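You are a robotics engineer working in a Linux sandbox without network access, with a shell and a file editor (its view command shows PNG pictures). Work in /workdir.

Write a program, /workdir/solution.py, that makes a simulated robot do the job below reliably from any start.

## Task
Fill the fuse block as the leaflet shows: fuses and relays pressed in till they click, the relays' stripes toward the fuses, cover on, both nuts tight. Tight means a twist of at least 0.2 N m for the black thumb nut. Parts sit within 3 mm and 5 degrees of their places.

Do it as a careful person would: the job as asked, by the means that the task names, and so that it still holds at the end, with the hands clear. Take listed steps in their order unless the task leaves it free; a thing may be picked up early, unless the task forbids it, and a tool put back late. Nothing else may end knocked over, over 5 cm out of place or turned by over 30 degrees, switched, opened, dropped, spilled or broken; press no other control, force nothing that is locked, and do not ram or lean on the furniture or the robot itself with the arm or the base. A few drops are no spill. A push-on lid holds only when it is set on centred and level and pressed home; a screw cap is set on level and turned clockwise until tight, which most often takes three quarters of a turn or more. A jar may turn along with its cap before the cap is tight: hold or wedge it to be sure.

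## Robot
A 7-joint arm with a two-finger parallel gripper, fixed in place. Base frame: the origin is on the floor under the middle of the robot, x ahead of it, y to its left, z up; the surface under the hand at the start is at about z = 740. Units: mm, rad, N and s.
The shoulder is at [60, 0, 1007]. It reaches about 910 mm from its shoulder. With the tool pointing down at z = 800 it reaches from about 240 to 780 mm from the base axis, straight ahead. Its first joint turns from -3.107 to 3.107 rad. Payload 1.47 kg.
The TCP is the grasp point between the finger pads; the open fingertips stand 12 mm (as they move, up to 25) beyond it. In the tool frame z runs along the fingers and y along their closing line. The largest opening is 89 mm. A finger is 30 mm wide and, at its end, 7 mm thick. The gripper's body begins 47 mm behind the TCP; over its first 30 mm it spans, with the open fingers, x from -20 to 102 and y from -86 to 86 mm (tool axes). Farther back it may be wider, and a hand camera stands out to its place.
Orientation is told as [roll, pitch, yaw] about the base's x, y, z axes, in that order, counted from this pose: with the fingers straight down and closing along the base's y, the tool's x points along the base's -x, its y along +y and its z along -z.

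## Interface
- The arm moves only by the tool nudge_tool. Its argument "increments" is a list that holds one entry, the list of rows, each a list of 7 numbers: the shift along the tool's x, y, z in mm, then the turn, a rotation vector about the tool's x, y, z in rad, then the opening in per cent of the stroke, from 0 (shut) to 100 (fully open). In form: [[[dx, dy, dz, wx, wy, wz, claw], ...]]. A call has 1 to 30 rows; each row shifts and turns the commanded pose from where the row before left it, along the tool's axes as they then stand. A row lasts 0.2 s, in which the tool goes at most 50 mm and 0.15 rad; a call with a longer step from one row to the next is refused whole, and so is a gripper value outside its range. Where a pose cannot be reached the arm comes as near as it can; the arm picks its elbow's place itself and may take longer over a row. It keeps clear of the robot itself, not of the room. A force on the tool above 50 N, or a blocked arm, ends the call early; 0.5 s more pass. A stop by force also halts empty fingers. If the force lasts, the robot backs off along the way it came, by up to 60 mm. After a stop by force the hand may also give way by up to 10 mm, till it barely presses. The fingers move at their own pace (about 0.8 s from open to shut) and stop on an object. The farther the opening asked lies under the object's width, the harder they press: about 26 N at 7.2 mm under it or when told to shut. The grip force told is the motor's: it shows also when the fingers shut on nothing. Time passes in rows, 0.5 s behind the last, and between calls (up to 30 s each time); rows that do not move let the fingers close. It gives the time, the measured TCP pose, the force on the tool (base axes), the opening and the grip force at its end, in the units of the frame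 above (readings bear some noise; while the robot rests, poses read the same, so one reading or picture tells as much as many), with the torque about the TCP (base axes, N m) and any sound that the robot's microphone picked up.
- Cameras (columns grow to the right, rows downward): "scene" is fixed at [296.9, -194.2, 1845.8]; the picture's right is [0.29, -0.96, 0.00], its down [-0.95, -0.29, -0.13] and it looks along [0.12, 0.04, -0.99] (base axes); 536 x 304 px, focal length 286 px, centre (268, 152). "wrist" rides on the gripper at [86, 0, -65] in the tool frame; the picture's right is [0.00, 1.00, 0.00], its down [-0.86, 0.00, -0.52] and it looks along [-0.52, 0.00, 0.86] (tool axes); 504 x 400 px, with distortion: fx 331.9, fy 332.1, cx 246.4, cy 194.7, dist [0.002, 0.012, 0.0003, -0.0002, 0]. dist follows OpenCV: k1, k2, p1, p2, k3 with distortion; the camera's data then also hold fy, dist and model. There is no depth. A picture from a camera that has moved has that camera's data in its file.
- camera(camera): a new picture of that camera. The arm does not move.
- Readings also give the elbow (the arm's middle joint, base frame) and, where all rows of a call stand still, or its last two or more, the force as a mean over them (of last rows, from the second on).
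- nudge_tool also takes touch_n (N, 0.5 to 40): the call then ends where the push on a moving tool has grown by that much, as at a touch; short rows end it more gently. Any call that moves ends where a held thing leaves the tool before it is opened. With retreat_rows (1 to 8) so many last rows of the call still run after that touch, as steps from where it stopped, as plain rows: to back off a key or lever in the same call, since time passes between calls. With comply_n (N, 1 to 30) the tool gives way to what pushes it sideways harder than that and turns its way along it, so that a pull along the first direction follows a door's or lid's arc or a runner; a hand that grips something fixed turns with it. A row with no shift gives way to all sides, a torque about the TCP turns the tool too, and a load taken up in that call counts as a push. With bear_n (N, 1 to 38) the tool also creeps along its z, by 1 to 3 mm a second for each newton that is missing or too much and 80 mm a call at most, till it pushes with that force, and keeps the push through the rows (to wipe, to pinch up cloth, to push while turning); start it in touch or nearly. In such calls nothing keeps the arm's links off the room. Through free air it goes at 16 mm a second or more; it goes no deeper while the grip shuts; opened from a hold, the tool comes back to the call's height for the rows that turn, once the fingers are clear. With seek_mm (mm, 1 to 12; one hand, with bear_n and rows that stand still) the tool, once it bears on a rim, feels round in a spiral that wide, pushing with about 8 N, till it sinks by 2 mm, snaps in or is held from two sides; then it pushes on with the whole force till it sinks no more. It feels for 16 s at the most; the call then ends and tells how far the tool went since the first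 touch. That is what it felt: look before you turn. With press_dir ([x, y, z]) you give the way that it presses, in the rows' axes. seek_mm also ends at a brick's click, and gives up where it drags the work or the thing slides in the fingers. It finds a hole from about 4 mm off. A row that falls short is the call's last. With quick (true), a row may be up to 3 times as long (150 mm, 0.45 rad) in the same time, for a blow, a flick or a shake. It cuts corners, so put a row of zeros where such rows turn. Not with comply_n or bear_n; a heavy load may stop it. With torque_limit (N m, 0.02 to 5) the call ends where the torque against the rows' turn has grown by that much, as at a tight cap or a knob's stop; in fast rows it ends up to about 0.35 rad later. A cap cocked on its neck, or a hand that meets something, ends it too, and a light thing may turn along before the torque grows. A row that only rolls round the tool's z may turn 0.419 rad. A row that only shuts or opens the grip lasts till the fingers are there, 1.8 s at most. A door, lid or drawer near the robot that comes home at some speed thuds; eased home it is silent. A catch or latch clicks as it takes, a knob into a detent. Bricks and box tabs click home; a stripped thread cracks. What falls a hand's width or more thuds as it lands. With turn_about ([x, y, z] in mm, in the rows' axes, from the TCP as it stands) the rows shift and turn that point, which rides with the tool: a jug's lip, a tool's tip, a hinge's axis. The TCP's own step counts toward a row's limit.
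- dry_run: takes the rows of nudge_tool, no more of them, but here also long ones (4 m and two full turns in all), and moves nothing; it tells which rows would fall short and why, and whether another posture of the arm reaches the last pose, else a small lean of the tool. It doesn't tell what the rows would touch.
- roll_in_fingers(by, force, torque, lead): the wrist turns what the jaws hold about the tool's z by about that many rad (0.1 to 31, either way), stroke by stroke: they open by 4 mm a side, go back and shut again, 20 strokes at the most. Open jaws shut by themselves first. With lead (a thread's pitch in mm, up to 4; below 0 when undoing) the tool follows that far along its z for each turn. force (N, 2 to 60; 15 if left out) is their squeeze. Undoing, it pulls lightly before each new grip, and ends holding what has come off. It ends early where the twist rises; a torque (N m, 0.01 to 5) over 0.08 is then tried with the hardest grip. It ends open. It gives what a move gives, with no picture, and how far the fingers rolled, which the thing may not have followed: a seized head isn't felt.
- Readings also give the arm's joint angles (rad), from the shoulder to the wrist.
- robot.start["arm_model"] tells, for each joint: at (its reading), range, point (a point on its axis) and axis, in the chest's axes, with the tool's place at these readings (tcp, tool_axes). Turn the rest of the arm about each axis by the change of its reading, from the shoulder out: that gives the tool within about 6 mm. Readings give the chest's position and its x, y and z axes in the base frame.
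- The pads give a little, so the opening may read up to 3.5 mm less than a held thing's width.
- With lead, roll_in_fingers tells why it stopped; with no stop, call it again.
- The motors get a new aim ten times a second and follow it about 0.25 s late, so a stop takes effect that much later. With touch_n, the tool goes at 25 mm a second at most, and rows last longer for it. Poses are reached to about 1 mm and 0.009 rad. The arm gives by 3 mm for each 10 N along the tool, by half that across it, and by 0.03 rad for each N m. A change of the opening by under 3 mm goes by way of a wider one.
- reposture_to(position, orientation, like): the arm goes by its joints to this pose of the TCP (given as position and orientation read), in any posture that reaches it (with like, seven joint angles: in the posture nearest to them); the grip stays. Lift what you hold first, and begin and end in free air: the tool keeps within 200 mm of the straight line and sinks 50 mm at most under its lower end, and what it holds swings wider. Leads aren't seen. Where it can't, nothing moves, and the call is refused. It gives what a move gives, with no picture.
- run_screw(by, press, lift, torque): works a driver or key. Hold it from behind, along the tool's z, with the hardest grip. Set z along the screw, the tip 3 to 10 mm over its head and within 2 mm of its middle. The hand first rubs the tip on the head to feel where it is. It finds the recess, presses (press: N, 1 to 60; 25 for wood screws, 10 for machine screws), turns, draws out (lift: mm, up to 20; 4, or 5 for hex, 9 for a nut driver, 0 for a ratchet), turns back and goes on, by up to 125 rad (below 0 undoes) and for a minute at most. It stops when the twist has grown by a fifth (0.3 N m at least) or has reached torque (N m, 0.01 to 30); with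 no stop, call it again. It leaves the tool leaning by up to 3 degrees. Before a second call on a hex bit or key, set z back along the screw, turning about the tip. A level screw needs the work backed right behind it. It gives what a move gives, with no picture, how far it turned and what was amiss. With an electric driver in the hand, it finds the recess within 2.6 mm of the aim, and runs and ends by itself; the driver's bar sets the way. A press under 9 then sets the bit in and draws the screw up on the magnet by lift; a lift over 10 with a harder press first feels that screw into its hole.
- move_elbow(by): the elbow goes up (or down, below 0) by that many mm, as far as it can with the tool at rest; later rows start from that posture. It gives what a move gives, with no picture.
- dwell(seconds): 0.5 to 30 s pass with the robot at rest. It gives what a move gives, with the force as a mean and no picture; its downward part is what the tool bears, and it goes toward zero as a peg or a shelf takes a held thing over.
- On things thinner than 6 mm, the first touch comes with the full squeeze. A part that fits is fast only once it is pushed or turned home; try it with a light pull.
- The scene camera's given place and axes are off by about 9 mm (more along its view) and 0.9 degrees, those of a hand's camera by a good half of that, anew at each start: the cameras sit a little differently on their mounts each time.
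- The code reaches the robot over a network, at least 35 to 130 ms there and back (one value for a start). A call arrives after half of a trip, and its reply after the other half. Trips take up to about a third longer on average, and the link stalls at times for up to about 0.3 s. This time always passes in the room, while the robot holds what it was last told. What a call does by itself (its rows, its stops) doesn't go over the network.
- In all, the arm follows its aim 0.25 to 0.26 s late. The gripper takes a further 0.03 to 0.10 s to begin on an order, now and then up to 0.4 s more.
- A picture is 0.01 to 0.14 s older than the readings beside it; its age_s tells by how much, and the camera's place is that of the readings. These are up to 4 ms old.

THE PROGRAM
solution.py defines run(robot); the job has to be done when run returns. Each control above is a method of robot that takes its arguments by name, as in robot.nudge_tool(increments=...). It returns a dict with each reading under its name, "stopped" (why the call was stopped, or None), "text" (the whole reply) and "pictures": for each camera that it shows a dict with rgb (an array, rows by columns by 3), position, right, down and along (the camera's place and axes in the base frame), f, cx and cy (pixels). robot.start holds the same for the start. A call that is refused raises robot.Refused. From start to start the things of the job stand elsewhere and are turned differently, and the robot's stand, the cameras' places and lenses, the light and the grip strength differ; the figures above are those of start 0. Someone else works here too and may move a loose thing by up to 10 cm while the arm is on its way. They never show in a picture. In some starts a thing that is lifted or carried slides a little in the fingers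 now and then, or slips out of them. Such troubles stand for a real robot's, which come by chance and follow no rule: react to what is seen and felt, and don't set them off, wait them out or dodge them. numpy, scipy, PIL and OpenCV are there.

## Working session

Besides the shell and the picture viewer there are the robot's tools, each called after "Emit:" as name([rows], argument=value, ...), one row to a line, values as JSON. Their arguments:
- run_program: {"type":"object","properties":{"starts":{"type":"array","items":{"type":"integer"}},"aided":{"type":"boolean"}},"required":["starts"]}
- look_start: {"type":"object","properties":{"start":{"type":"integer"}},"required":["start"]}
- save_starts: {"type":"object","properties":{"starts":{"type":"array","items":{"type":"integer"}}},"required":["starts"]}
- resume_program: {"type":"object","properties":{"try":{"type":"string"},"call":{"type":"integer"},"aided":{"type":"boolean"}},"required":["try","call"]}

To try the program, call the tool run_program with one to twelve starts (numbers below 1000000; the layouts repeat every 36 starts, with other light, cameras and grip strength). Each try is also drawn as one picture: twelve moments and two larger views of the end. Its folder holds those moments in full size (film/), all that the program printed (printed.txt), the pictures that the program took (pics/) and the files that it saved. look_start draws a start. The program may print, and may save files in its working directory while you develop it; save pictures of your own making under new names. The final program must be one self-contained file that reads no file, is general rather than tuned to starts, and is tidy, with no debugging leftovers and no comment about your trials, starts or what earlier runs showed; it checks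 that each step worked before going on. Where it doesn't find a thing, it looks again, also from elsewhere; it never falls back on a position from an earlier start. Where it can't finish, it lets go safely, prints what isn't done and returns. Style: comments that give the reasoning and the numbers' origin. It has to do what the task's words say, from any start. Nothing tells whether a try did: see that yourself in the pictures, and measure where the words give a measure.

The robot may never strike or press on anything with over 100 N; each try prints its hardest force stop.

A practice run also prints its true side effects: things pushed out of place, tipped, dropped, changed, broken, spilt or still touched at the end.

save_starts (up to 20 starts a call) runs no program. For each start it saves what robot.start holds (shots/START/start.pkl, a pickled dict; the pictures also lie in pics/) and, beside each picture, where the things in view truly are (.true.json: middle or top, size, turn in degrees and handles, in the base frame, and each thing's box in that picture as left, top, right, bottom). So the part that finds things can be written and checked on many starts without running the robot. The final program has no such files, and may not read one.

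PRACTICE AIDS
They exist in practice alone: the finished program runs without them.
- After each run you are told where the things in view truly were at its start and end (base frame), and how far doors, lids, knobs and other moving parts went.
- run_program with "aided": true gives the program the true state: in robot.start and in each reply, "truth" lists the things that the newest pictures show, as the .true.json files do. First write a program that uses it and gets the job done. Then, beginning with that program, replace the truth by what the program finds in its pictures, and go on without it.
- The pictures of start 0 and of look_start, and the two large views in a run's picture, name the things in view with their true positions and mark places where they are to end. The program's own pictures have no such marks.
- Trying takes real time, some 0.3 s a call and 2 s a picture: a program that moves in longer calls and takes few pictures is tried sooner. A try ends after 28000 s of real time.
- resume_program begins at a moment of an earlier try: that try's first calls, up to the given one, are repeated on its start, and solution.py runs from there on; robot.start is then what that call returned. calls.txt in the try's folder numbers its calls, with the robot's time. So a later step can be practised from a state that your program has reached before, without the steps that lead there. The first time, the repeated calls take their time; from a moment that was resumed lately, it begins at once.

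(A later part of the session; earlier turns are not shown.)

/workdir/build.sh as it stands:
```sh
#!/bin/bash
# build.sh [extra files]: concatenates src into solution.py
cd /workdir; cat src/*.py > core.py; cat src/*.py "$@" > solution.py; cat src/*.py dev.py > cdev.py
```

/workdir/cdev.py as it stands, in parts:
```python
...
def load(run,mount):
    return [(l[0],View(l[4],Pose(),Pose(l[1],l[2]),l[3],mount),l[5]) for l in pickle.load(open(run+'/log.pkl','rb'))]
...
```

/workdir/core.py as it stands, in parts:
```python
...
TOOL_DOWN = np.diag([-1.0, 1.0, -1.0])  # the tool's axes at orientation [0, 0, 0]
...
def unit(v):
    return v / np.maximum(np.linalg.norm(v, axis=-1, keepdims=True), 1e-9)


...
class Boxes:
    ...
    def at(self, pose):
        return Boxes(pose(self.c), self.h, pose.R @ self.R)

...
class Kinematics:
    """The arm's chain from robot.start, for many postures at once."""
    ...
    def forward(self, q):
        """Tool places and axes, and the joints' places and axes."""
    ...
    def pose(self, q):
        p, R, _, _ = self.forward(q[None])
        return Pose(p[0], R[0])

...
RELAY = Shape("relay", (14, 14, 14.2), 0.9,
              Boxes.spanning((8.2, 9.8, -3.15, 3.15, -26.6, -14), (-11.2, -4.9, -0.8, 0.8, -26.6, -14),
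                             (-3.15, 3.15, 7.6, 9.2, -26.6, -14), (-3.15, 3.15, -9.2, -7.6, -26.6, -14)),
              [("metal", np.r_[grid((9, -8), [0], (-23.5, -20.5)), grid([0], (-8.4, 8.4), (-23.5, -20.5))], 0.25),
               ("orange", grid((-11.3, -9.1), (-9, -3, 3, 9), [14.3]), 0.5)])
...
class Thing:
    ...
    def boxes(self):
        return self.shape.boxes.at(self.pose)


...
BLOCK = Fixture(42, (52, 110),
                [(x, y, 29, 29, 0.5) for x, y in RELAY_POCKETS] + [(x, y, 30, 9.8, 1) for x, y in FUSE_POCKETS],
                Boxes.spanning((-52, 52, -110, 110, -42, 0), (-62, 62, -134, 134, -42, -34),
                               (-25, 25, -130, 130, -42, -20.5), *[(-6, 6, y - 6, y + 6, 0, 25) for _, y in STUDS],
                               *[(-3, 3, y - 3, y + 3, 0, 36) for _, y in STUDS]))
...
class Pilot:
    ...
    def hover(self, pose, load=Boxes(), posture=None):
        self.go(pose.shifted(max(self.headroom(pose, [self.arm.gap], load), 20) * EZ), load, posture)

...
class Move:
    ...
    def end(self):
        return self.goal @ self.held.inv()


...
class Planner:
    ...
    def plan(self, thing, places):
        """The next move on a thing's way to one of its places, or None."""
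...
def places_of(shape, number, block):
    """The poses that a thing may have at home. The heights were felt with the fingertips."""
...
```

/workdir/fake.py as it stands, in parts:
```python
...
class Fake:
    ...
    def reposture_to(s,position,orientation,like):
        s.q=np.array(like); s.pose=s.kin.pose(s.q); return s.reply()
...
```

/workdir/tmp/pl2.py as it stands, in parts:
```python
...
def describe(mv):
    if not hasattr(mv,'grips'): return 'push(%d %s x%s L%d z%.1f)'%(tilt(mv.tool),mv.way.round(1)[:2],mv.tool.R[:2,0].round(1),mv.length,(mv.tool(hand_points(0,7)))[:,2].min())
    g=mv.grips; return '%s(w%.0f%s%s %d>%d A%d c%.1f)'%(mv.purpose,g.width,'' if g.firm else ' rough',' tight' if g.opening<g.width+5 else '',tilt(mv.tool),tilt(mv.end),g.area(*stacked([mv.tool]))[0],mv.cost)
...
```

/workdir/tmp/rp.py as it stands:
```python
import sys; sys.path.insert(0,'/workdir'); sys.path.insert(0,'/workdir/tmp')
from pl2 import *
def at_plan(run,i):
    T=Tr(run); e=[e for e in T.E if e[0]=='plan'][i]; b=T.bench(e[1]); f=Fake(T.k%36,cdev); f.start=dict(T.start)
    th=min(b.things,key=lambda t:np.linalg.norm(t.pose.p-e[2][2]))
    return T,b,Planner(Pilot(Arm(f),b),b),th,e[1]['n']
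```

Emit:
run_program(starts=[82,83,85,87,89,90,91,94,98,100,102,106], aided=true)

```text
start 82: the program ran to its end; ended at 1764 s after 1109 calls; force stops 0; side effects: none; picture: runs/033_start82/film.png
truly, at the start (base frame, mm): clear cover middle [591.0, 514.0, 763.0], turned -83.0 degrees; black relay middle [678.0, 24.0, 760.0], turned -41.0 degrees; blue relay middle [387.0, -122.0, 760.0], turned -99.0 degrees; black relay middle [467.0, 23.0, 760.0], turned -155.0 degrees; white relay middle [438.0, 149.0, 760.0], turned -115.0 degrees; green blade fuse middle [701.0, 99.0, 744.0], turned -159.0 degrees; yellow blade fuse middle [761.0, -56.0, 744.0], turned 144.0 degrees; red blade fuse middle [573.0, -175.0, 744.0], turned 129.0 degrees; orange blade fuse middle [649.0, 109.0, 748.0], turned 172.0 degrees; blue blade fuse middle [409.0, -18.0, 744.0], turned 171.0 degrees; yellow blade fuse middle [682.0, 175.0, 744.0], turned -65.0 degrees; orange blade fuse middle [689.0, -190.0, 744.0], turned -15.0 degrees; green blade fuse middle [439.0, -88.0, 744.0], turned -89.0 degrees; black thumb nut middle [414.0, 226.0, 747.0], turned 168.0 degrees; black thumb nut middle [351.0, 413.0, 747.0], turned 110.0 degrees
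truly, at the end (base frame, mm): clear cover middle [571.0, 229.0, 805.0], turned 90.0 degrees; black relay middle [597.0, 209.0, 782.0], turned -90.0 degrees; blue relay middle [597.0, 251.0, 782.0], turned -90.0 degrees; black relay middle [597.0, 293.0, 782.0], turned -90.0 degrees; white relay middle [597.0, 167.0, 782.0], turned -90.0 degrees; green blade fuse middle [543.0, 300.0, 779.0], turned 90.0 degrees; yellow blade fuse middle [544.0, 200.0, 779.0], turned 90.0 degrees; red blade fuse middle [544.0, 260.0, 778.0], turned -90.0 degrees; orange blade fuse middle [543.0, 240.0, 779.0], turned 90.0 degrees; blue blade fuse middle [543.0, 220.0, 779.0], turned 90.0 degrees; yellow blade fuse middle [544.0, 280.0, 778.0], turned 90.0 degrees; orange blade fuse middle [543.0, 180.0, 779.0], turned 90.0 degrees; green blade fuse middle [544.0, 160.0, 778.0], turned -90.0 degrees; black thumb nut middle [570.0, 326.0, 817.0], turned 151.0 degrees; black thumb nut middle [570.0, 134.0, 817.0], turned 28.0 degrees
All parts clicked, the cover is on and both nuts are tight.

start 83: the program ran to its end; ended at 2008 s after 1186 calls; force stops 1, the hardest at 50 N; side effects: none; picture: runs/033_start83/film.png
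truly, at the start (base frame, mm): clear cover middle [691.0, 345.0, 763.0], turned -159.0 degrees; black relay middle [722.0, -81.0, 760.0], turned 103.0 degrees; blue relay middle [567.0, -165.0, 760.0], turned 110.0 degrees; black relay middle [687.0, -456.0, 754.0], turned 36.0 degrees; white relay middle [712.0, -358.0, 754.0], turned -82.0 degrees; green blade fuse middle [618.0, -485.0, 744.0], turned 178.0 degrees; yellow blade fuse middle [496.0, -152.0, 744.0], turned 149.0 degrees; red blade fuse middle [426.0, -309.0, 744.0], turned 17.0 degrees; orange blade fuse middle [558.0, -453.0, 744.0], turned 16.0 degrees; blue blade fuse middle [712.0, -259.0, 744.0], turned -133.0 degrees; yellow blade fuse middle [743.0, -163.0, 744.0], turned -148.0 degrees; orange blade fuse middle [372.0, -108.0, 744.0], turned 123.0 degrees; green blade fuse middle [480.0, -41.0, 744.0], turned 59.0 degrees; black thumb nut middle [756.0, 28.0, 747.0], turned -103.0 degrees; black thumb nut middle [610.0, 186.0, 747.0], turned -57.0 degrees
truly, at the end (base frame, mm): clear cover middle [619.0, -21.0, 805.0], turned 90.0 degrees; black relay middle [647.0, 43.0, 782.0], turned -90.0 degrees; blue relay middle [647.0, 1.0, 782.0], turned -90.0 degrees; black relay middle [647.0, -41.0, 782.0], turned -90.0 degrees; white relay middle [647.0, -83.0, 782.0], turned -90.0 degrees; green blade fuse middle [593.0, -90.0, 779.0], turned 90.0 degrees; yellow blade fuse middle [594.0, 30.0, 778.0], turned 90.0 degrees; red blade fuse middle [594.0, 10.0, 778.0], turned 90.0 degrees; orange blade fuse middle [593.0, -70.0, 778.0], turned 90.0 degrees; blue blade fuse middle [594.0, -30.0, 778.0], turned 90.0 degrees; yellow blade fuse middle [594.0, -50.0, 778.0], turned 90.0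 degrees; orange blade fuse middle [594.0, -10.0, 778.0], turned 90.0 degrees; green blade fuse middle [593.0, 50.0, 778.0], turned 90.0 degrees; black thumb nut middle [620.0, 76.0, 817.0], turned 14.0 degrees; black thumb nut middle [620.0, -116.0, 817.0], turned -109.0 degrees
All parts clicked, the cover is on and both nuts are tight.

start 85: the program ran to its end; ended at 1895 s after 1139 calls; force stops 0; side effects: none; picture: runs/033_start85/film.png
truly, at the start (base frame, mm): clear cover middle [661.0, 362.0, 763.0], turned 109.0 degrees; black relay middle [423.0, -357.0, 760.0], turned -155.0 degrees; blue relay middle [336.0, -164.0, 760.0], turned -41.0 degrees; black relay middle [481.0, -406.0, 754.0], turned 148.0 degrees; white relay middle [396.0, 86.0, 760.0], turned -22.0 degrees; green blade fuse middle [295.0, -5.0, 744.0], turned 7.0 degrees; yellow blade fuse middle [395.0, -182.0, 744.0], turned 109.0 degrees; red blade fuse middle [438.0, -244.0, 744.0], turned -87.0 degrees; orange blade fuse middle [426.0, -100.0, 744.0], turned 157.0 degrees; blue blade fuse middle [732.0, -73.0, 744.0], turned -94.0 degrees; yellow blade fuse middle [500.0, -51.0, 750.0], turned 0.0 degrees; orange blade fuse middle [733.0, -357.0, 744.0], turned 108.0 degrees; green blade fuse middle [720.0, 39.0, 744.0], turned 144.0 degrees; black thumb nut middle [386.0, 183.0, 747.0], turned 62.0 degrees; black thumb nut middle [349.0, 296.0, 747.0], turned 58.0 degrees
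truly, at the end (base frame, mm): clear cover middle [571.0, 29.0, 805.0], turned 90.0 degrees; black relay middle [597.0, 93.0, 782.0], turned -90.0 degrees; blue relay middle [597.0, 51.0, 782.0], turned -90.0 degrees; black relay middle [597.0, 9.0, 782.0], turned -90.0 degrees; white relay middle [597.0, -33.0, 782.0], turned -90.0 degrees; green blade fuse middle [543.0, -40.0, 779.0], turned 90.0 degrees; yellow blade fuse middle [543.0, 0.0, 779.0], turned 90.0 degrees; red blade fuse middle [543.0, 60.0, 778.0], turned 90.0 degrees; orange blade fuse middle [544.0, 40.0, 778.0], turned 90.0 degrees; blue blade fuse middle [544.0, 20.0, 778.0], turned 90.0 degrees; yellow blade fuse middle [544.0, 80.0, 778.0], turned 90.0 degrees; orange blade fuse middle [543.0, -20.0, 778.0], turned 90.0 degrees; green blade fuse middle [543.0, 100.0, 778.0], turned 90.0 degrees; black thumb nut middle [570.0, 126.0, 817.0], turned 12.0 degrees; black thumb nut middle [570.0, -66.0, 817.0], turned -27.0 degrees
fuse F3: the red fuse is no longer where it was
All parts clicked, the cover is on and both nuts are tight.

start 87: the program ran to its end; ended at 2080 s after 1315 calls; force stops 0; side effects: none; picture: runs/033_start87/film.png
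truly, at the start (base frame, mm): clear cover middle [596.0, 513.0, 763.0], turned 72.0 degrees; black relay middle [627.0, -21.0, 758.0], turned -36.0 degrees; blue relay middle [569.0, -288.0, 760.0], turned -64.0 degrees; black relay middle [369.0, -176.0, 760.0], turned 33.0 degrees; white relay middle [443.0, 62.0, 760.0], turned 9.0 degrees; green blade fuse middle [434.0, -15.0, 744.0], turned -14.0 degrees; yellow blade fuse middle [380.0, 146.0, 744.0], turned 177.0 degrees; red blade fuse middle [413.0, -326.0, 744.0], turned -10.0 degrees; orange blade fuse middle [691.0, -20.0, 744.0], turned -78.0 degrees; blue blade fuse middle [752.0, -86.0, 744.0], turned 78.0 degrees; yellow blade fuse middle [437.0, -205.0, 744.0], turned 65.0 degrees; orange blade fuse middle [468.0, -64.0, 744.0], turned -34.0 degrees; green blade fuse middle [497.0, 91.0, 750.0], turned 0.0 degrees; black thumb nut middle [490.0, 351.0, 747.0], turned -67.0 degrees; black thumb nut middle [670.0, 78.0, 747.0], turned 128.0 degrees; leaflet middle [836.0, 252.0, 873.0], turned -89.0 degrees
truly, at the end (base frame, mm): clear cover middle [571.0, 131.0, 805.0], turned 90.0 degrees; black relay middle [597.0, 193.0, 782.0], turned -90.0 degrees; blue relay middle [597.0, 151.0, 782.0], turned -90.0 degrees; black relay middle [597.0, 109.0, 782.0], turned -90.0 degrees; white relay middle [597.0, 67.0, 782.0], turned -90.0 degrees; green blade fuse middle [543.0, 60.0, 779.0], turned 90.0 degrees; yellow blade fuse middle [544.0, 180.0, 778.0], turned -90.0 degrees; red blade fuse middle [544.0, 160.0, 778.0], turned -90.0 degrees; orange blade fuse middle [543.0, 140.0, 779.0], turned 90.0 degrees; blue blade fuse middle [544.0, 120.0, 778.0], turned 90.0 degrees; yellow blade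 fuse middle [544.0, 100.0, 778.0], turned 90.0 degrees; orange blade fuse middle [543.0, 80.0, 778.0], turned 90.0 degrees; green blade fuse middle [543.0, 200.0, 779.0], turned 90.0 degrees; black thumb nut middle [570.0, 34.0, 817.0], turned -131.0 degrees; black thumb nut middle [570.0, 226.0, 817.0], turned 146.0 degrees
relay K1: something is in the hand's way
relay K1: something is in the hand's way
relay K1: something is in the hand's way
fuse F5: the fuse does not go into the holder
fuse F6: the yellow fuse is no longer where it was
All parts clicked, the cover is on and both nuts are tight.

start 89: the program ran to its end; ended at 1856 s after 1140 calls; force stops 0; side effects: none; picture: runs/033_start89/film.png
truly, at the start (base frame, mm): clear cover middle [721.0, 479.0, 763.0], turned -144.0 degrees; black relay middle [441.0, 113.0, 760.0], turned -119.0 degrees; blue relay middle [617.0, -326.0, 760.0], turned -88.0 degrees; black relay middle [363.0, 20.0, 760.0], turned 51.0 degrees; white relay middle [469.0, -222.0, 760.0], turned 74.0 degrees; green blade fuse middle [670.0, -144.0, 744.0], turned -28.0 degrees; yellow blade fuse middle [694.0, 110.0, 744.0], turned 111.0 degrees; red blade fuse middle [498.0, 29.0, 749.0], turned 0.0 degrees; orange blade fuse middle [706.0, -25.0, 744.0], turned -3.0 degrees; blue blade fuse middle [720.0, -242.0, 744.0], turned 52.0 degrees; yellow blade fuse middle [436.0, 182.0, 744.0], turned 11.0 degrees; orange blade fuse middle [427.0, -145.0, 744.0], turned -162.0 degrees; green blade fuse middle [635.0, -25.0, 744.0], turned 30.0 degrees; black thumb nut middle [555.0, 403.0, 747.0], turned 171.0 degrees; black thumb nut middle [406.0, 400.0, 747.0], turned 30.0 degrees
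truly, at the end (base frame, mm): clear cover middle [569.0, 131.0, 805.0], turned -90.0 degrees; black relay middle [597.0, 193.0, 782.0], turned -90.0 degrees; blue relay middle [597.0, 151.0, 782.0], turned -90.0 degrees; black relay middle [597.0, 109.0, 782.0], turned -90.0 degrees; white relay middle [597.0, 67.0, 782.0], turned -90.0 degrees; green blade fuse middle [544.0, 60.0, 778.0], turned 90.0 degrees; yellow blade fuse middle [543.0, 180.0, 779.0], turned 90.0 degrees; red blade fuse middle [544.0, 160.0, 778.0], turned 90.0 degrees; orange blade fuse middle [544.0, 140.0, 778.0], turned 90.0 degrees; blue blade fuse middle [544.0, 120.0, 778.0], turned 90.0 degrees; yellow blade fuse middle [544.0, 100.0, 778.0], turned 90.0 degrees; orange blade fuse middle [544.0, 80.0, 778.0], turned -90.0 degrees; green blade fuse middle [543.0, 200.0, 778.0], turned 90.0 degrees; black thumb nut middle [570.0, 226.0, 817.0], turned 155.0 degrees; black thumb nut middle [570.0, 34.0, 817.0], turned -48.0 degrees
relay K1: the black relay is no longer where it was
All parts clicked, the cover is on and both nuts are tight.

start 90: the program ran to its end; ended at 1781 s after 1077 calls; force stops 0; side effects: none; picture: runs/033_start90/film.png
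truly, at the start (base frame, mm): clear cover middle [548.0, 437.0, 763.0], turned -103.0 degrees; black relay middle [498.0, 126.0, 760.0], turned 45.0 degrees; blue relay middle [671.0, 20.0, 760.0], turned -112.0 degrees; black relay middle [663.0, 122.0, 760.0], turned -4.0 degrees; white relay middle [374.0, 171.0, 760.0], turned 151.0 degrees; green blade fuse middle [743.0, -127.0, 744.0], turned 93.0 degrees; yellow blade fuse middle [676.0, 236.0, 744.0], turned -37.0 degrees; red blade fuse middle [443.0, 201.0, 744.0], turned 50.0 degrees; orange blade fuse middle [454.0, 40.0, 744.0], turned 23.0 degrees; blue blade fuse middle [526.0, -279.0, 744.0], turned -55.0 degrees; yellow blade fuse middle [450.0, -17.0, 744.0], turned 163.0 degrees; orange blade fuse middle [666.0, -122.0, 744.0], turned 142.0 degrees; green blade fuse middle [759.0, -220.0, 744.0], turned -116.0 degrees; black thumb nut middle [429.0, 370.0, 747.0], turned -77.0 degrees; black thumb nut middle [382.0, 98.0, 747.0], turned 148.0 degrees
truly, at the end (base frame, mm): clear cover middle [570.0, 130.0, 805.0], turned -90.0 degrees; black relay middle [597.0, 193.0, 782.0], turned -90.0 degrees; blue relay middle [597.0, 151.0, 782.0], turned -90.0 degrees; black relay middle [597.0, 109.0, 782.0], turned -90.0 degrees; white relay middle [597.0, 67.0, 782.0], turned -90.0 degrees; green blade fuse middle [544.0, 200.0, 778.0], turned 90.0 degrees; yellow blade fuse middle [544.0, 180.0, 778.0], turned 90.0 degrees; red blade fuse middle [544.0, 160.0, 778.0], turned 90.0 degrees; orange blade fuse middle [544.0, 140.0, 778.0], turned 90.0 degrees; blue blade fuse middle [543.0, 120.0, 778.0], turned -90.0 degrees; yellow blade fuse middle [544.0, 100.0, 778.0], turned 90.0 degrees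; orange blade fuse middle [543.0, 80.0, 779.0], turned 90.0 degrees; green blade fuse middle [544.0, 60.0, 778.0], turned 90.0 degrees; black thumb nut middle [570.0, 34.0, 817.0], turned -166.0 degrees; black thumb nut middle [570.0, 226.0, 817.0], turned 149.0 degrees
All parts clicked, the cover is on and both nuts are tight.

start 91: the program ran to its end; ended at 2085 s after 1340 calls; force stops 0; side effects: none; picture: runs/033_start91/film.png
truly, at the start (base frame, mm): clear cover middle [370.0, 422.0, 763.0], turned 86.0 degrees; black relay middle [505.0, -138.0, 754.0], turned -169.0 degrees; blue relay middle [729.0, -84.0, 760.0], turned 30.0 degrees; black relay middle [388.0, 138.0, 760.0], turned -167.0 degrees; white relay middle [752.0, 237.0, 760.0], turned 0.0 degrees; green blade fuse middle [504.0, 30.0, 744.0], turned 172.0 degrees; yellow blade fuse middle [729.0, 125.0, 744.0], turned 96.0 degrees; red blade fuse middle [479.0, 228.0, 744.0], turned 59.0 degrees; orange blade fuse middle [612.0, -153.0, 744.0], turned 46.0 degrees; blue blade fuse middle [406.0, -40.0, 744.0], turned -145.0 degrees; yellow blade fuse middle [747.0, 6.0, 744.0], turned -153.0 degrees; orange blade fuse middle [691.0, -58.0, 744.0], turned 21.0 degrees; green blade fuse middle [498.0, 330.0, 744.0], turned -34.0 degrees; black thumb nut middle [600.0, 483.0, 747.0], turned 131.0 degrees; black thumb nut middle [482.0, 453.0, 747.0], turned -1.0 degrees
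truly, at the end (base frame, mm): clear cover middle [619.0, 279.0, 805.0], turned 90.0 degrees; black relay middle [709.0, 239.0, 760.0], turned -1.0 degrees; blue relay middle [647.0, 301.0, 782.0], turned -90.0 degrees; black relay middle [647.0, 343.0, 782.0], turned -90.0 degrees; white relay middle [647.0, 217.0, 782.0], turned -90.0 degrees; green blade fuse middle [593.0, 210.0, 778.0], turned 90.0 degrees; red blade fuse middle [594.0, 310.0, 778.0], turned 90.0 degrees; orange blade fuse middle [594.0, 230.0, 778.0], turned 90.0 degrees; blue blade fuse middle [594.0, 270.0, 778.0], turned 90.0 degrees; yellow blade fuse middle [593.0, 250.0, 778.0], turned 90.0 degrees; orange blade fuse middle [593.0, 290.0, 779.0], turned 90.0 degrees; black thumb nut middle [620.0, 376.0, 817.0], turned 107.0 degrees; black thumb nut middle [620.0, 184.0, 817.0], turned -77.0 degrees
relay K2: the blue relay is no longer where it was
relay K4: the white relay does not go into its place
relay K4: the white relay does not go into its place
relay K4: something is in the hand's way
All parts clicked, the cover is on and both nuts are tight.

start 94: the program ran to its end; ended at 233 s after 161 calls; force stops 0; side effects: none; picture: runs/033_start94/film.png
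truly, at the start (base frame, mm): clear cover middle [529.0, 355.0, 763.0], turned -108.0 degrees; black relay middle [443.0, -44.0, 760.0], turned -132.0 degrees; blue relay middle [431.0, -217.0, 754.0], turned 164.0 degrees; black relay middle [513.0, -432.0, 760.0], turned 168.0 degrees; white relay middle [670.0, -264.0, 760.0], turned -173.0 degrees; green blade fuse middle [502.0, -379.0, 744.0], turned -106.0 degrees; yellow blade fuse middle [808.0, -232.0, 744.0], turned 124.0 degrees; red blade fuse middle [364.0, -195.0, 744.0], turned 67.0 degrees; orange blade fuse middle [501.0, 7.0, 750.0], turned 0.0 degrees; blue blade fuse middle [396.0, -258.0, 744.0], turned -84.0 degrees; yellow blade fuse middle [392.0, -106.0, 744.0], turned -95.0 degrees; orange blade fuse middle [430.0, 31.0, 744.0], turned 10.0 degrees; green blade fuse middle [626.0, -110.0, 751.0], turned 90.0 degrees; black thumb nut middle [374.0, -37.0, 747.0], turned -31.0 degrees; black thumb nut middle [676.0, 47.0, 747.0], turned -90.0 degrees
truly, at the end (base frame, mm): clear cover middle [529.0, 355.0, 763.0], turned -108.0 degrees; black relay middle [597.0, 93.0, 782.0], turned -90.0 degrees; blue relay middle [311.0, -518.0, 754.0], turned 93.0 degrees; black relay middle [513.0, -432.0, 760.0], turned 168.0 degrees; white relay middle [670.0, -264.0, 760.0], turned -173.0 degrees; yellow blade fuse middle [808.0, -232.0, 744.0], turned 124.0 degrees; orange blade fuse middle [501.0, 7.0, 750.0], turned 0.0 degrees; yellow blade fuse middle [392.0, -106.0, 744.0], turned -95.0 degrees; orange blade fuse middle [430.0, 31.0, 744.0], turned 10.0 degrees; green blade fuse middle [626.0, -110.0, 751.0], turned 90.0 degrees; black thumb nut middle [374.0, -37.0, 747.0], turned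 -31.0 degrees; black thumb nut middle [676.0, 47.0, 747.0], turned -90.0 degrees; green tubing spool middle [422.0, -836.0, 762.0], turned -60.0 degrees; black tubing spool middle [510.0, -836.0, 762.0], turned -20.0 degrees; grey parts tray middle [510.0, -880.0, 745.0], turned -90.0 degrees; red tubing spool middle [422.0, -924.0, 762.0], turned 180.0 degrees
relay K2: the arm was held up on its way
relay K2: nowhere to look from
relay K2: nowhere to look from
relay K2: nowhere to look from
relay K2: nowhere to look from
relay K2: nowhere to look from
relay K2: nowhere to look from
relay K2: nowhere to look from
relay K2: nowhere to look from
relay K2: nowhere to look from
Stopped: relay K2 could not be fitted.
Not done: relay K2, relay K3, relay K4, fuse F1, fuse F2, fuse F3, fuse F4, fuse F5, fuse F6, fuse F7, fuse F8, the cover, the first nut, the second nut

start 98: the program ran to its end; ended at 1839 s after 1115 calls; force stops 0; side effects: none; picture: runs/033_start98/film.png
truly, at the start (base frame, mm): clear cover middle [716.0, 264.0, 763.0], turned -126.0 degrees; black relay middle [771.0, -84.0, 760.0], turned 66.0 degrees; blue relay middle [680.0, -579.0, 760.0], turned 173.0 degrees; black relay middle [505.0, -362.0, 760.0], turned 82.0 degrees; white relay middle [786.0, -142.0, 760.0], turned -34.0 degrees; green blade fuse middle [529.0, -445.0, 744.0], turned -174.0 degrees; yellow blade fuse middle [436.0, -135.0, 744.0], turned -130.0 degrees; red blade fuse middle [527.0, -187.0, 744.0], turned -82.0 degrees; orange blade fuse middle [789.0, -230.0, 744.0], turned 53.0 degrees; blue blade fuse middle [573.0, -123.0, 744.0], turned -66.0 degrees; yellow blade fuse middle [615.0, -250.0, 752.0], turned 119.0 degrees; orange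 blade fuse middle [561.0, -456.0, 747.0], turned -65.0 degrees; green blade fuse middle [493.0, -254.0, 744.0], turned -168.0 degrees; black thumb nut middle [566.0, 30.0, 747.0], turned 45.0 degrees; black thumb nut middle [509.0, -124.0, 747.0], turned -46.0 degrees
truly, at the end (base frame, mm): clear cover middle [670.0, -120.0, 805.0], turned 90.0 degrees; black relay middle [697.0, -57.0, 782.0], turned -90.0 degrees; blue relay middle [697.0, -99.0, 782.0], turned -90.0 degrees; black relay middle [697.0, -141.0, 782.0], turned -90.0 degrees; white relay middle [697.0, -183.0, 782.0], turned -90.0 degrees; yellow blade fuse middle [643.0, -150.0, 779.0], turned -90.0 degrees; red blade fuse middle [643.0, -90.0, 778.0], turned -90.0 degrees; orange blade fuse middle [644.0, -110.0, 778.0], turned -90.0 degrees; blue blade fuse middle [644.0, -130.0, 778.0], turned -90.0 degrees; yellow blade fuse middle [644.0, -70.0, 778.0], turned -90.0 degrees; green blade fuse middle [643.0, -50.0, 778.0], turned -90.0 degrees; black thumb nut middle [670.0, -216.0, 817.0], turned 16.0 degrees; black thumb nut middle [670.0, -24.0, 817.0], turned -65.0 degrees
All parts clicked, the cover is on and both nuts are tight.

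start 100: the program ran to its end; ended at 1658 s after 1029 calls; force stops 0; side effects: none; picture: runs/033_start100/film.png
truly, at the start (base frame, mm): clear cover middle [560.0, 531.0, 763.0], turned -19.0 degrees; black relay middle [354.0, -42.0, 760.0], turned 174.0 degrees; blue relay middle [680.0, 183.0, 760.0], turned -116.0 degrees; black relay middle [679.0, -177.0, 760.0], turned -122.0 degrees; white relay middle [607.0, -182.0, 760.0], turned -125.0 degrees; green blade fuse middle [378.0, 244.0, 744.0], turned 165.0 degrees; yellow blade fuse middle [434.0, 109.0, 744.0], turned -176.0 degrees; red blade fuse middle [643.0, 24.0, 744.0], turned -50.0 degrees; orange blade fuse middle [617.0, 100.0, 752.0], turned 85.0 degrees; blue blade fuse middle [462.0, -63.0, 744.0], turned -165.0 degrees; yellow blade fuse middle [407.0, -126.0, 744.0], turned -107.0 degrees; orange blade fuse middle [358.0, 49.0, 744.0], turned 53.0 degrees; green blade fuse middle [397.0, 152.0, 744.0], turned 93.0 degrees; black thumb nut middle [483.0, 210.0, 747.0], turned -44.0 degrees; black thumb nut middle [403.0, 324.0, 747.0], turned -166.0 degrees
truly, at the end (base frame, mm): clear cover middle [570.0, 230.0, 805.0], turned -90.0 degrees; black relay middle [597.0, 293.0, 782.0], turned -90.0 degrees; blue relay middle [597.0, 251.0, 782.0], turned -90.0 degrees; black relay middle [597.0, 209.0, 782.0], turned -90.0 degrees; white relay middle [597.0, 167.0, 782.0], turned -90.0 degrees; green blade fuse middle [544.0, 160.0, 778.0], turned -90.0 degrees; yellow blade fuse middle [544.0, 280.0, 778.0], turned 90.0 degrees; red blade fuse middle [544.0, 260.0, 778.0], turned -90.0 degrees; orange blade fuse middle [544.0, 240.0, 778.0],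 turned 90.0 degrees; blue blade fuse middle [544.0, 220.0, 778.0], turned -90.0 degrees; yellow blade fuse middle [544.0, 200.0, 778.0], turned -90.0 degrees; orange blade fuse middle [544.0, 180.0, 778.0], turned -90.0 degrees; green blade fuse middle [544.0, 300.0, 778.0], turned -90.0 degrees; black thumb nut middle [570.0, 326.0, 817.0], turned -36.0 degrees; black thumb nut middle [570.0, 134.0, 817.0], turned 122.0 degrees
All parts clicked, the cover is on and both nuts are tight.

start 102: the program ran to its end; ended at 1851 s after 1083 calls; force stops 0; side effects: none; picture: runs/033_start102/film.png
truly, at the start (base frame, mm): clear cover middle [574.0, 97.0, 763.0], turned 164.0 degrees; black relay middle [728.0, -525.0, 760.0], turned 124.0 degrees; blue relay middle [586.0, -367.0, 762.0], turned 90.0 degrees; black relay middle [687.0, -459.0, 760.0], turned -151.0 degrees; white relay middle [701.0, -307.0, 760.0], turned 2.0 degrees; green blade fuse middle [426.0, -269.0, 744.0], turned 177.0 degrees; yellow blade fuse middle [541.0, -650.0, 744.0], turned -111.0 degrees; red blade fuse middle [338.0, -473.0, 744.0], turned 130.0 degrees; orange blade fuse middle [411.0, -413.0, 744.0], turned 15.0 degrees; blue blade fuse middle [318.0, -430.0, 744.0], turned -145.0 degrees; yellow blade fuse middle [687.0, -254.0, 744.0], turned 37.0 degrees; orange blade fuse middle [447.0, -593.0, 744.0], turned 168.0 degrees; green blade fuse middle [460.0, -354.0, 744.0], turned -176.0 degrees; black thumb nut middle [483.0, -28.0, 747.0], turned 82.0 degrees; black thumb nut middle [363.0, 91.0, 747.0], turned 51.0 degrees
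truly, at the end (base frame, mm): clear cover middle [570.0, -221.0, 805.0], turned 90.0 degrees; black relay middle [597.0, -241.0, 782.0], turned -90.0 degrees; blue relay middle [597.0, -199.0, 782.0], turned -90.0 degrees; black relay middle [597.0, -157.0, 782.0], turned -90.0 degrees; white relay middle [597.0, -283.0, 782.0], turned -90.0 degrees; green blade fuse middle [543.0, -150.0, 778.0], turned -90.0 degrees; yellow blade fuse middle [543.0, -250.0, 778.0], turned -90.0 degrees; red blade fuse middle [543.0, -190.0, 778.0], turned 90.0 degrees; orange blade fuse middle [543.0, -210.0, 778.0], turned -90.0 degrees; blue blade fuse middle [543.0, -230.0, 778.0], turned -90.0 degrees; yellow blade fuse middle [543.0, -170.0, 778.0], turned -90.0 degrees; orange blade fuse middle [544.0, -270.0, 778.0], turned -90.0 degrees; green blade fuse middle [543.0, -290.0, 779.0], turned -90.0 degrees; black thumb nut middle [570.0, -124.0, 817.0], turned 58.0 degrees; black thumb nut middle [570.0, -316.0, 817.0], turned -35.0 degrees
All parts clicked, the cover is on and both nuts are tight.

start 106: the program ran to its end; ended at 1925 s after 1165 calls; force stops 0; side effects: none; picture: runs/033_start106/film.png
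truly, at the start (base frame, mm): clear cover middle [584.0, 463.0, 763.0], turned -140.0 degrees; black relay middle [436.0, 80.0, 760.0], turned 126.0 degrees; blue relay middle [725.0, 27.0, 760.0], turned 27.0 degrees; black relay middle [572.0, 52.0, 768.0], turned -178.0 degrees; white relay middle [743.0, 77.0, 760.0], turned -5.0 degrees; green blade fuse middle [481.0, 225.0, 744.0], turned -65.0 degrees; yellow blade fuse middle [365.0, -36.0, 744.0], turned 11.0 degrees; red blade fuse middle [549.0, -254.0, 744.0], turned -98.0 degrees; orange blade fuse middle [519.0, -15.0, 744.0], turned -39.0 degrees; blue blade fuse middle [656.0, -269.0, 744.0], turned -101.0 degrees; yellow blade fuse middle [638.0, -221.0, 744.0], turned -135.0 degrees; orange blade fuse middle [742.0, -102.0, 744.0], turned -144.0 degrees; green blade fuse middle [463.0, -4.0, 744.0], turned 122.0 degrees; black thumb nut middle [742.0, 170.0, 747.0], turned -160.0 degrees; black thumb nut middle [494.0, 137.0, 747.0], turned 17.0 degrees
truly, at the end (base frame, mm): clear cover middle [619.0, 180.0, 805.0], turned -90.0 degrees; black relay middle [647.0, 159.0, 782.0], turned -90.0 degrees; blue relay middle [647.0, 201.0, 782.0], turned -90.0 degrees; black relay middle [647.0, 243.0, 782.0], turned -90.0 degrees; white relay middle [647.0, 117.0, 782.0], turned -90.0 degrees; green blade fuse middle [593.0, 250.0, 779.0], turned 90.0 degrees; yellow blade fuse middle [594.0, 230.0, 778.0], turned 90.0 degrees; red blade fuse middle [594.0, 210.0, 778.0], turned 90.0 degrees; orange blade fuse middle [594.0, 190.0, 779.0], turned 90.0 degrees; blue blade fuse middle [594.0, 170.0, 778.0], turned 90.0 degrees; yellow blade fuse middle [594.0, 150.0, 778.0], turned 90.0 degrees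; orange blade fuse middle [594.0, 130.0, 778.0], turned 90.0 degrees; green blade fuse middle [594.0, 110.0, 778.0], turned 90.0 degrees; black thumb nut middle [620.0, 276.0, 817.0], turned 177.0 degrees; black thumb nut middle [620.0, 84.0, 817.0], turned -31.0 degrees
fuse F4: the fuse does not go into the holder
All parts clicked, the cover is on and both nuts are tight.
```

```bash
cd /workdir && sed -n '/relay K3/,/fuse F1/p' runs/033_start91/trace.txt | cut -c1-170; echo ------94; sed -n '/relay K2/,$p' runs/033_start94/trace.txt | cut -c1-200 | head -24; echo -----83;  grep -B8 -A8 -E "CUT|SWING|N m" runs/033_start83/trace.txt | cut -c1-200
```

```text
 270 == relay K3 t=269
 277  measure #43+2 black relay [ 498.7 -138.7  754.7] d [0.1 0.  0. ] zax 0.00 g0.86 
 278  plan table w28 38>-52 A347 c0.9 [ 453.3 -181.3  767.3]
 284     touch3 [ 0.1 -0.3  0.7] free  
 286   pick #46 hover 0.81/1.00 e [ 0.2 -0.3  0.8] gap 28.2 true-held [ 0.8 -0.6  0.7] tilt 90
 292   hold #47  true-held [-1.1 -1.   0.7] tilt 0
 295     touch2 [ 0.5  0.2 -0.3]   
 302  measure #48+2 black relay [ 453.2 -179.9  767.3] d [-0.1  1.4  0. ] zax 1.00 g0.93 
 303  plan place w28 0>0 A560 c0.3 [646.5 259.6 788.8]
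 313     touch3 [-1.  -1.2  0.1] free  
 315   pick #51 hover 1.01/1.00 e [-1.  -1.2  0.1] gap 28.0 true-held [ 1.1 -0.9 -0.5] tilt 0
 320   hold #52 SLID [0. 0. 5.] true-held [ 1.9  1.  -0.8] tilt 0
 327     touch4 [ 0.4 -0.2  9.3]   
 333     seek [ 0.5 -2.7  3.8]    it sank and bears again, or is held from t
 338     touch3 [0.5 0.5 5.5]   
 342     touch27 [ 1.3  0.6 -0. ]  snap 
 343 == relay K4 t=364
 351  measure #53+2 white relay [751.9 238.1 767.3] d [0.1 0.2 0. ] zax 1.00 g0.88 
 352  plan place w28 0>0 A220 c2.2 [646.5 217.6 788.8]
 367     touch3 [-0.3 -0.7  0.5] free  
 371   pick #56 hover 0.87/0.79 e [-0.5 -0.8  0. ] gap 27.7 true-held [-0.6  0.6  0.5] tilt 0
 386   hold #57  true-held [ 0.3  0.5 -0.4] tilt 0
 404     touch4 [ 0.7 -0.1 17. ]   
 413     seek [-1.  -0.1 17.1]    it sank and bears again, or is held from t
 416   hold #58  true-held [ 0.9 -0.1 -0.2] tilt 2
 425     touch4 [ 0.6  0.  17.4]   
 444     seek [-1.8 -6.3 16.2] free  
 447   hold #59  true-held [ 0.8  1.1 -0.2] tilt 2
 455     touch4 [ 0.7  0.7 10. ]   
 471     seek [ 0.3 -0.1  8.9] free  
 473   hold #60  true-held [ 0.6 -0.1 -0.4] tilt 0
 473   TROUBLE the white relay does not go into its place
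 473   recover gap 27.7 [646.9 236.2 816.8]
 474     heard pop
 479     touch5 [-0.7  0.4 11.6]   
 479   TROUBLE something is in the hand's way
 479     touch3 [-1.   0.4 11.5]   
 488  measure #61+2 white relay [747.1 238.  767.3] d [-3.8 -0.5 18.6] zax 1.00 g0.85 
 488  plan place w28 0>0 A187 c1.1 [646.5 217.6 788.8]
 494     touch3 [-0.2  0.9  0.5] free  
 497   pick #64 hover 0.92/1.00 e [0.5 0.4 0.9] gap 28.2 true-held [ 1.4 -0.5 -0.5] tilt 0
 503   hold #65  true-held [-0.5 -0.6 -0.2] tilt 0
 511     touch4 [ 1.   1.1 10.7]   
 530     seek [ 1.3  3.6 10.4] free  
 532   hold #66  true-held [-0.2 -0.5  0.1] tilt 1
 539     touch4 [ 0.2 -0.8 10.3]   
 560     seek [ 0.9  1.5 10.3] free  
 562   hold #67  true-held [-0.5 -0.4 -0.6] tilt 0
 570     touch4 [ 0.5 -0.2 10.2]   
 588     seek [0.6 1.6 9.3] free  
 591   hold #68  true-held [-0.3 -0.1 -0.7] tilt 2
 591   TROUBLE the white relay does not go into its place
 591   recover gap 28.2 [645.7 233.3 821.3]
 600     touch2 [ 0.8  0.4 -0.2]   
 607  measure #69+2 white relay [748.9 239.  767.3] d [1.8 1.  0. ] zax 1.00 g0.88 
 609  plan table w28 12>12 A562 c0.5 [ 509.3 -205.3  767.3]
 615     touch5 [ 0.1  0.4 12.6]   
 615   TROUBLE something is in the hand's way
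 615   recover gap 35.2 [749.  235.6 797.7]
 624  measure #72+2 white relay [749.1 238.9 767.3] d [ 0.2 -0.1  0. ] zax 1.00 g0.83 
 626  plan table w28 12>12 A562 c0.5 [ 509.3 -205.3  767.3]
 632     touch3 [-0.3 -0.5 -0.1] free  
 634   pick #75 hover 0.91/1.00 e [-0.3 -0.5  0.1] gap 28.1 true-held [ 0.3 -0.5  0.5] tilt 0
 640   hold #76  true-held [ 0.8 -1.4  0.3] tilt 0
 643     touch2 [ 0.6  0.3 -0. ]   
 650  measure #77+2 white relay [ 509.5 -204.3  767.3] d [0.3 1.  0. ] zax 1.00 g0.99 
 651  plan place w28 0>0 A560 c0.4 [646.5 217.6 788.8]
 656     touch3 [ 0.1 -0.   0.1] free  
 658   pick #80 hover 1.02/1.00 e [ 0.2 -0.1  0.2] gap 28.0 true-held [ 1.  -0.   0.5] tilt 0
 665   hold #81  true-held [-1.2 -0.7 -0. ] tilt 0
 668     touch4 [ 0.4 -0.5  6. ]   
 673     seek [-1.1 -0.3  4. ]    it sank and bears again, or is held from t
 676     touch3 [ 0.3 -0.   4.4]   
 678     touch27 [ 2.5 -0.   2.9]  snap 
 679 == fuse F1 t=698
------94
 184 == relay K2 t=176
 191  measure #28+2 blue relay [ 424.5 -216.   754.3] d [-0.8  0.3  0. ] zax 0.00 g0.83 
 192  plan table w28 38>-52 A347 c1.1 [ 395.7 -368.9  766.9]
 198     touch3 [-0.3  0.3 -0.1] free  
 201   pick #31 hover 0.66/1.00 e [-0.4  0.5 -0.1] gap 27.8 true-held [ 0.8 -0.4  0.3] tilt 90
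 208     CUT n: row 5 (row 5: joint 6, 7 at its end (1 is at the shoulder); short by 3.0 mm and 0.052 r
 208   TROUBLE the arm was held up on its way
 208   recover gap 27.8 [ 318.6 -504.   876.5]
 208   TROUBLE no free way there
 211     touch3 [ -85.  -291.9   22.3]   CUT n: row 22 (row 22: joint 7 at its end (1 is at the shoulder); short by 4.0 mm and 0.017 ra
 213   TROUBLE no free way there
 213   TROUBLE no free way there
 213   TROUBLE no free way there
 214   TROUBLE no free way there
 214   TROUBLE nowhere to look from
 214   recover gap 88.6 [ 321.1 -503.2  827.8]
 215   TROUBLE no free way there
 215   TROUBLE no free way there
 215   TROUBLE no free way there
 215   TROUBLE no free way there
 215   TROUBLE nowhere to look from
 215   recover gap 88.6 [ 320.7 -503.1  829.9]
 217   TROUBLE no free way there
 217   TROUBLE no free way there
-----83
 193  measure #23+2 black relay [723.2 -81.2 766.9] d [-0.1 -0.1  0. ] zax 1.00 g0.83 
 195  plan place w28 0>0 A560 c0.4 [648.   42.9 788.4]
 199     touch3 [0.2 0.4 0.8] free  
 201   pick #26 hover 1.01/1.00 e [0.1 0.4 0.6] gap 28.0 true-held [-1.  -0.3 -0.9] tilt 0
 206   hold #27 SLID [ 0.  -0.1  5.4] true-held [ 0.3  0.4 -1.6] tilt 0
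 208     touch4 [0.7 0.1 9.2]   
 213     seek [-1.5  0.6  3.9]    it sank and bears again, or is held from t
 215     touch3 [ 0.3 -0.1  5.7]   
 217     touch27 [ 2.1 -0.1  0.3]  snap CUT stopped in row 12: the force on the tool passed its limit at 50 N (the readings are from after the s
 218 == relay K2 t=168
 225  measure #28+2 blue relay [ 568.  -165.1  766.9] d [ 0.1 -0.1  0. ] zax 1.00 g0.87 
 225  plan place w28 0>0 A560 c0.4 [648.    0.9 788.4]
 230     touch3 [-0.  -0.3  0.6] free  
 233   pick #31 hover 0.90/1.00 e [-0.  -0.3  0.5] gap 28.0 true-held [-0.9 -0.9 -0.9] tilt 0
 239   hold #32  true-held [0.6 0.2 0. ] tilt 0
 249     touch4 [ 0.4 -0.3 10.2]   
 253     seek [-1.6  0.4  5.1]    it sank and bears again, or is held from t
```

```bash
cd /workdir && cat tmp/fake.py; sed -n '95,135p' runs/033_start94/calls.txt | tr '\n' ';'; cat > tmp/d94.py <<'E'
from rp import *
np.set_printoptions(suppress=True,precision=2,linewidth=200)
T,b,P,th,n=at_plan('033_start94',1)
mv=P.plan(th,places_of(RELAY,1,b.fixtures[BLOCK])); print(describe(mv),mv.tool.p,mv.end.p); print(mv.posture,mv.end_posture); print(P.kin.low,P.kin.high)
pil=P.pilot; arm=pil.arm; arm.pose=arm.aim=mv.tool; arm.q=mv.posture; arm.gap=28
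arm.swing=lambda q: print('swing',q,P.kin.pose(q).p)
arm.move=lambda pose,**k: print('move',pose.p) or True
pil.hover(mv.end,RELAY.boxes.at(mv.held),mv.end_posture)
for i in (30,31,32): 
    if i<len(T.P): print(i,T.P[i][0],T.P[i][1])
E
cd tmp; python d94.py
```

```text
95 142.1 s nudge_tool;96 143.5 s nudge_tool;97 144.5 s nudge_tool;98 144.7 s camera;99 145.9 s nudge_tool;100 148.2 s reposture_to;101 149.9 s nudge_tool;102 150.1 s camera;103 152.1 s nudge_tool;104 153.2 s nudge_tool;105 155.0 s nudge_tool;106 164.2 s nudge_tool;107 165.4 s nudge_tool;108 166.6 s nudge_tool;109 168.5 s nudge_tool;110 170.2 s nudge_tool;111 173.1 s nudge_tool;112 173.9 s nudge_tool;113 175.7 s nudge_tool;114 177.5 s reposture_to;115 178.4 s nudge_tool;116 179.4 s nudge_tool;117 179.5 s camera;118 181.3 s reposture_to;119 182.4 s nudge_tool;120 182.5 s camera;121 184.6 s nudge_tool;122 186.1 s reposture_to;123 187.6 s reposture_to;124 188.4 s nudge_tool;125 189.4 s nudge_tool;126 189.6 s camera;127 192.2 s nudge_tool;128 193.2 s nudge_tool;129 194.3 s nudge_tool;130 195.7 s nudge_tool;131 196.8 s nudge_tool;132 196.9 s camera;133 198.4 s nudge_tool;134 201.6 s nudge_tool;135 203.4 s nudge_tool;table(w28 38>-52 A347 c1.1) [ 406.18 -210.89  769.77] [ 395.67 -384.32  785.93]
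[-0.69  0.36 -0.11  2.82 -0.55 -0.72  0.02] [-1.06  1.07 -0.    1.04  0.42  1.85  0.45]
[-3.05 -2.02 -3.05 -0.05 -3.05 -1.66 -3.05] [3.05 2.06 3.05 3.16 3.05 3.11 3.05]
move [ 406.18 -210.89  879.77]
swing [-0.75  0.24 -0.25  2.11 -0.9   0.44  0.83] [ 349.36 -508.9   900.63]
swing [-0.91  0.58 -0.12  1.53 -0.23  1.26  0.69] [ 307.8  -506.07  865.84]
swing [-1.07  0.92  0.01  0.95  0.44  2.07  0.56] [ 395.67 -384.32  914.93]
move [ 395.67 -384.32  839.93]
30 pick [ 406.3 -211.1  822.1]
31 pick [ 405.8 -210.4  769.7]cat: tmp/fake.py: No such file or directory
```

```bash
cd /workdir && cat > tmp/t94.py <<'E'

def run(robot):
    np.set_printoptions(suppress=True,precision=2,linewidth=200)
    import pickle
    st=dict(pickle.load(open('/workdir/runs/033_start94/start.pkl','rb'))) if 'arm_model' not in robot.start else robot.start
    kin=Kinematics(st); print('q',robot.start['joint angles'],robot.start['position'])
    for q in ([-0.75,0.24,-0.25,2.11,-0.9,0.44,0.83],[-0.91,0.58,-0.12,1.53,-0.23,1.26,0.69],[-0.6,-0.4,0,1.9,0,1.4,.5]):
        q=np.array(q); pose=kin.pose(q); angles = Rotation.from_matrix(pose.R @ TOOL_DOWN).as_euler("xyz")
        try:
            r=robot.reposture_to(position=pose.p.tolist(), orientation=angles.tolist(), like=q.tolist()); print('ok',r['joint angles'],r['stopped'])
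        except robot.Refused as e: print('refused',e)
E
./build.sh tmp/t94.py
```

```text
(no output)
```

Emit:
resume_program(try="033_start94", call=133, aided=true)

```text
start 94: the program ran to its end; ended at 199 s after 3 calls; force stops 0; side effects: fb relay1 is still touched; picture: runs/034_start94/film.png
truly, at the start (base frame, mm): clear cover middle [529.0, 355.0, 763.0], turned -108.0 degrees; black relay middle [443.0, -44.0, 760.0], turned -132.0 degrees; blue relay middle [431.0, -217.0, 754.0], turned 164.0 degrees; black relay middle [513.0, -432.0, 760.0], turned 168.0 degrees; white relay middle [670.0, -264.0, 760.0], turned -173.0 degrees; green blade fuse middle [502.0, -379.0, 744.0], turned -106.0 degrees; yellow blade fuse middle [808.0, -232.0, 744.0], turned 124.0 degrees; red blade fuse middle [364.0, -195.0, 744.0], turned 67.0 degrees; orange blade fuse middle [501.0, 7.0, 750.0], turned 0.0 degrees; blue blade fuse middle [396.0, -258.0, 744.0], turned -84.0 degrees; yellow blade fuse middle [392.0, -106.0, 744.0], turned -95.0 degrees; orange blade fuse middle [430.0, 31.0, 744.0], turned 10.0 degrees; green blade fuse middle [626.0, -110.0, 751.0], turned 90.0 degrees; black thumb nut middle [374.0, -37.0, 747.0], turned -31.0 degrees; black thumb nut middle [676.0, 47.0, 747.0], turned -90.0 degrees
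truly, at the end (base frame, mm): clear cover middle [529.0, 355.0, 763.0], turned -108.0 degrees; black relay middle [597.0, 93.0, 782.0], turned -90.0 degrees; blue relay middle [430.0, -218.0, 864.0], turned 83.0 degrees; black relay middle [513.0, -432.0, 760.0], turned 168.0 degrees; white relay middle [670.0, -264.0, 760.0], turned -173.0 degrees; green blade fuse middle [502.0, -379.0, 744.0], turned -106.0 degrees; yellow blade fuse middle [808.0, -232.0, 744.0], turned 124.0 degrees; red blade fuse middle [364.0, -195.0, 744.0], turned 67.0 degrees; orange blade fuse middle [501.0, 7.0, 750.0], turned 0.0 degrees; blue blade fuse middle [396.0, -258.0, 744.0], turned -84.0 degrees; yellow blade fuse middle [392.0, -106.0, 744.0], turned -95.0 degrees; orange blade fuse middle [430.0, 31.0, 744.0], turned 10.0 degrees; green blade fuse middle [626.0, -110.0, 751.0], turned 90.0 degrees; black thumb nut middle [374.0, -37.0, 747.0], turned -31.0 degrees; black thumb nut middle [676.0, 47.0, 747.0], turned -90.0 degrees
q [-0.55, -0.096, -0.424, 2.697, -1.583, -0.374, 0.974] [404.7, -211.1, 879.5]
refused it found no way there; nothing moved
refused it found no way there; nothing moved
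refused it found no way there; nothing moved
```

```bash
cd /workdir && cat > tmp/t94.py <<'E'

def run(robot):
    np.set_printoptions(suppress=True,precision=2,linewidth=200)
    kin=Kinematics(robot.start); a=np.array(robot.start['joint angles']); b=np.array([-1.07,0.92,0.01,0.95,0.44,2.07,0.56])
    for t in (1/3,2/3,1):
        P=kin.forward(np.linspace(a,a+t*(b-a),20))[0]; d=unit(P[-1]-P[0]); off=(P-P[0])-np.outer((P-P[0])@d,d); print(t,'off',np.linalg.norm(off,axis=1).max(),'sink',min(P[0,2],P[-1,2])-P[:,2].min())
    for q in np.linspace(a,b,13)[1:]:
        pose=kin.pose(q); angles = Rotation.from_matrix(pose.R @ TOOL_DOWN).as_euler("xyz")
        try:
            r=robot.reposture_to(position=pose.p.tolist(), orientation=angles.tolist(), like=q.tolist()); print('ok',q,np.array(r['joint angles'])-q,r['stopped'])
        except robot.Refused as e: print('refused',q,e)
E
./build.sh tmp/t94.py
```

```text
(no output)
```

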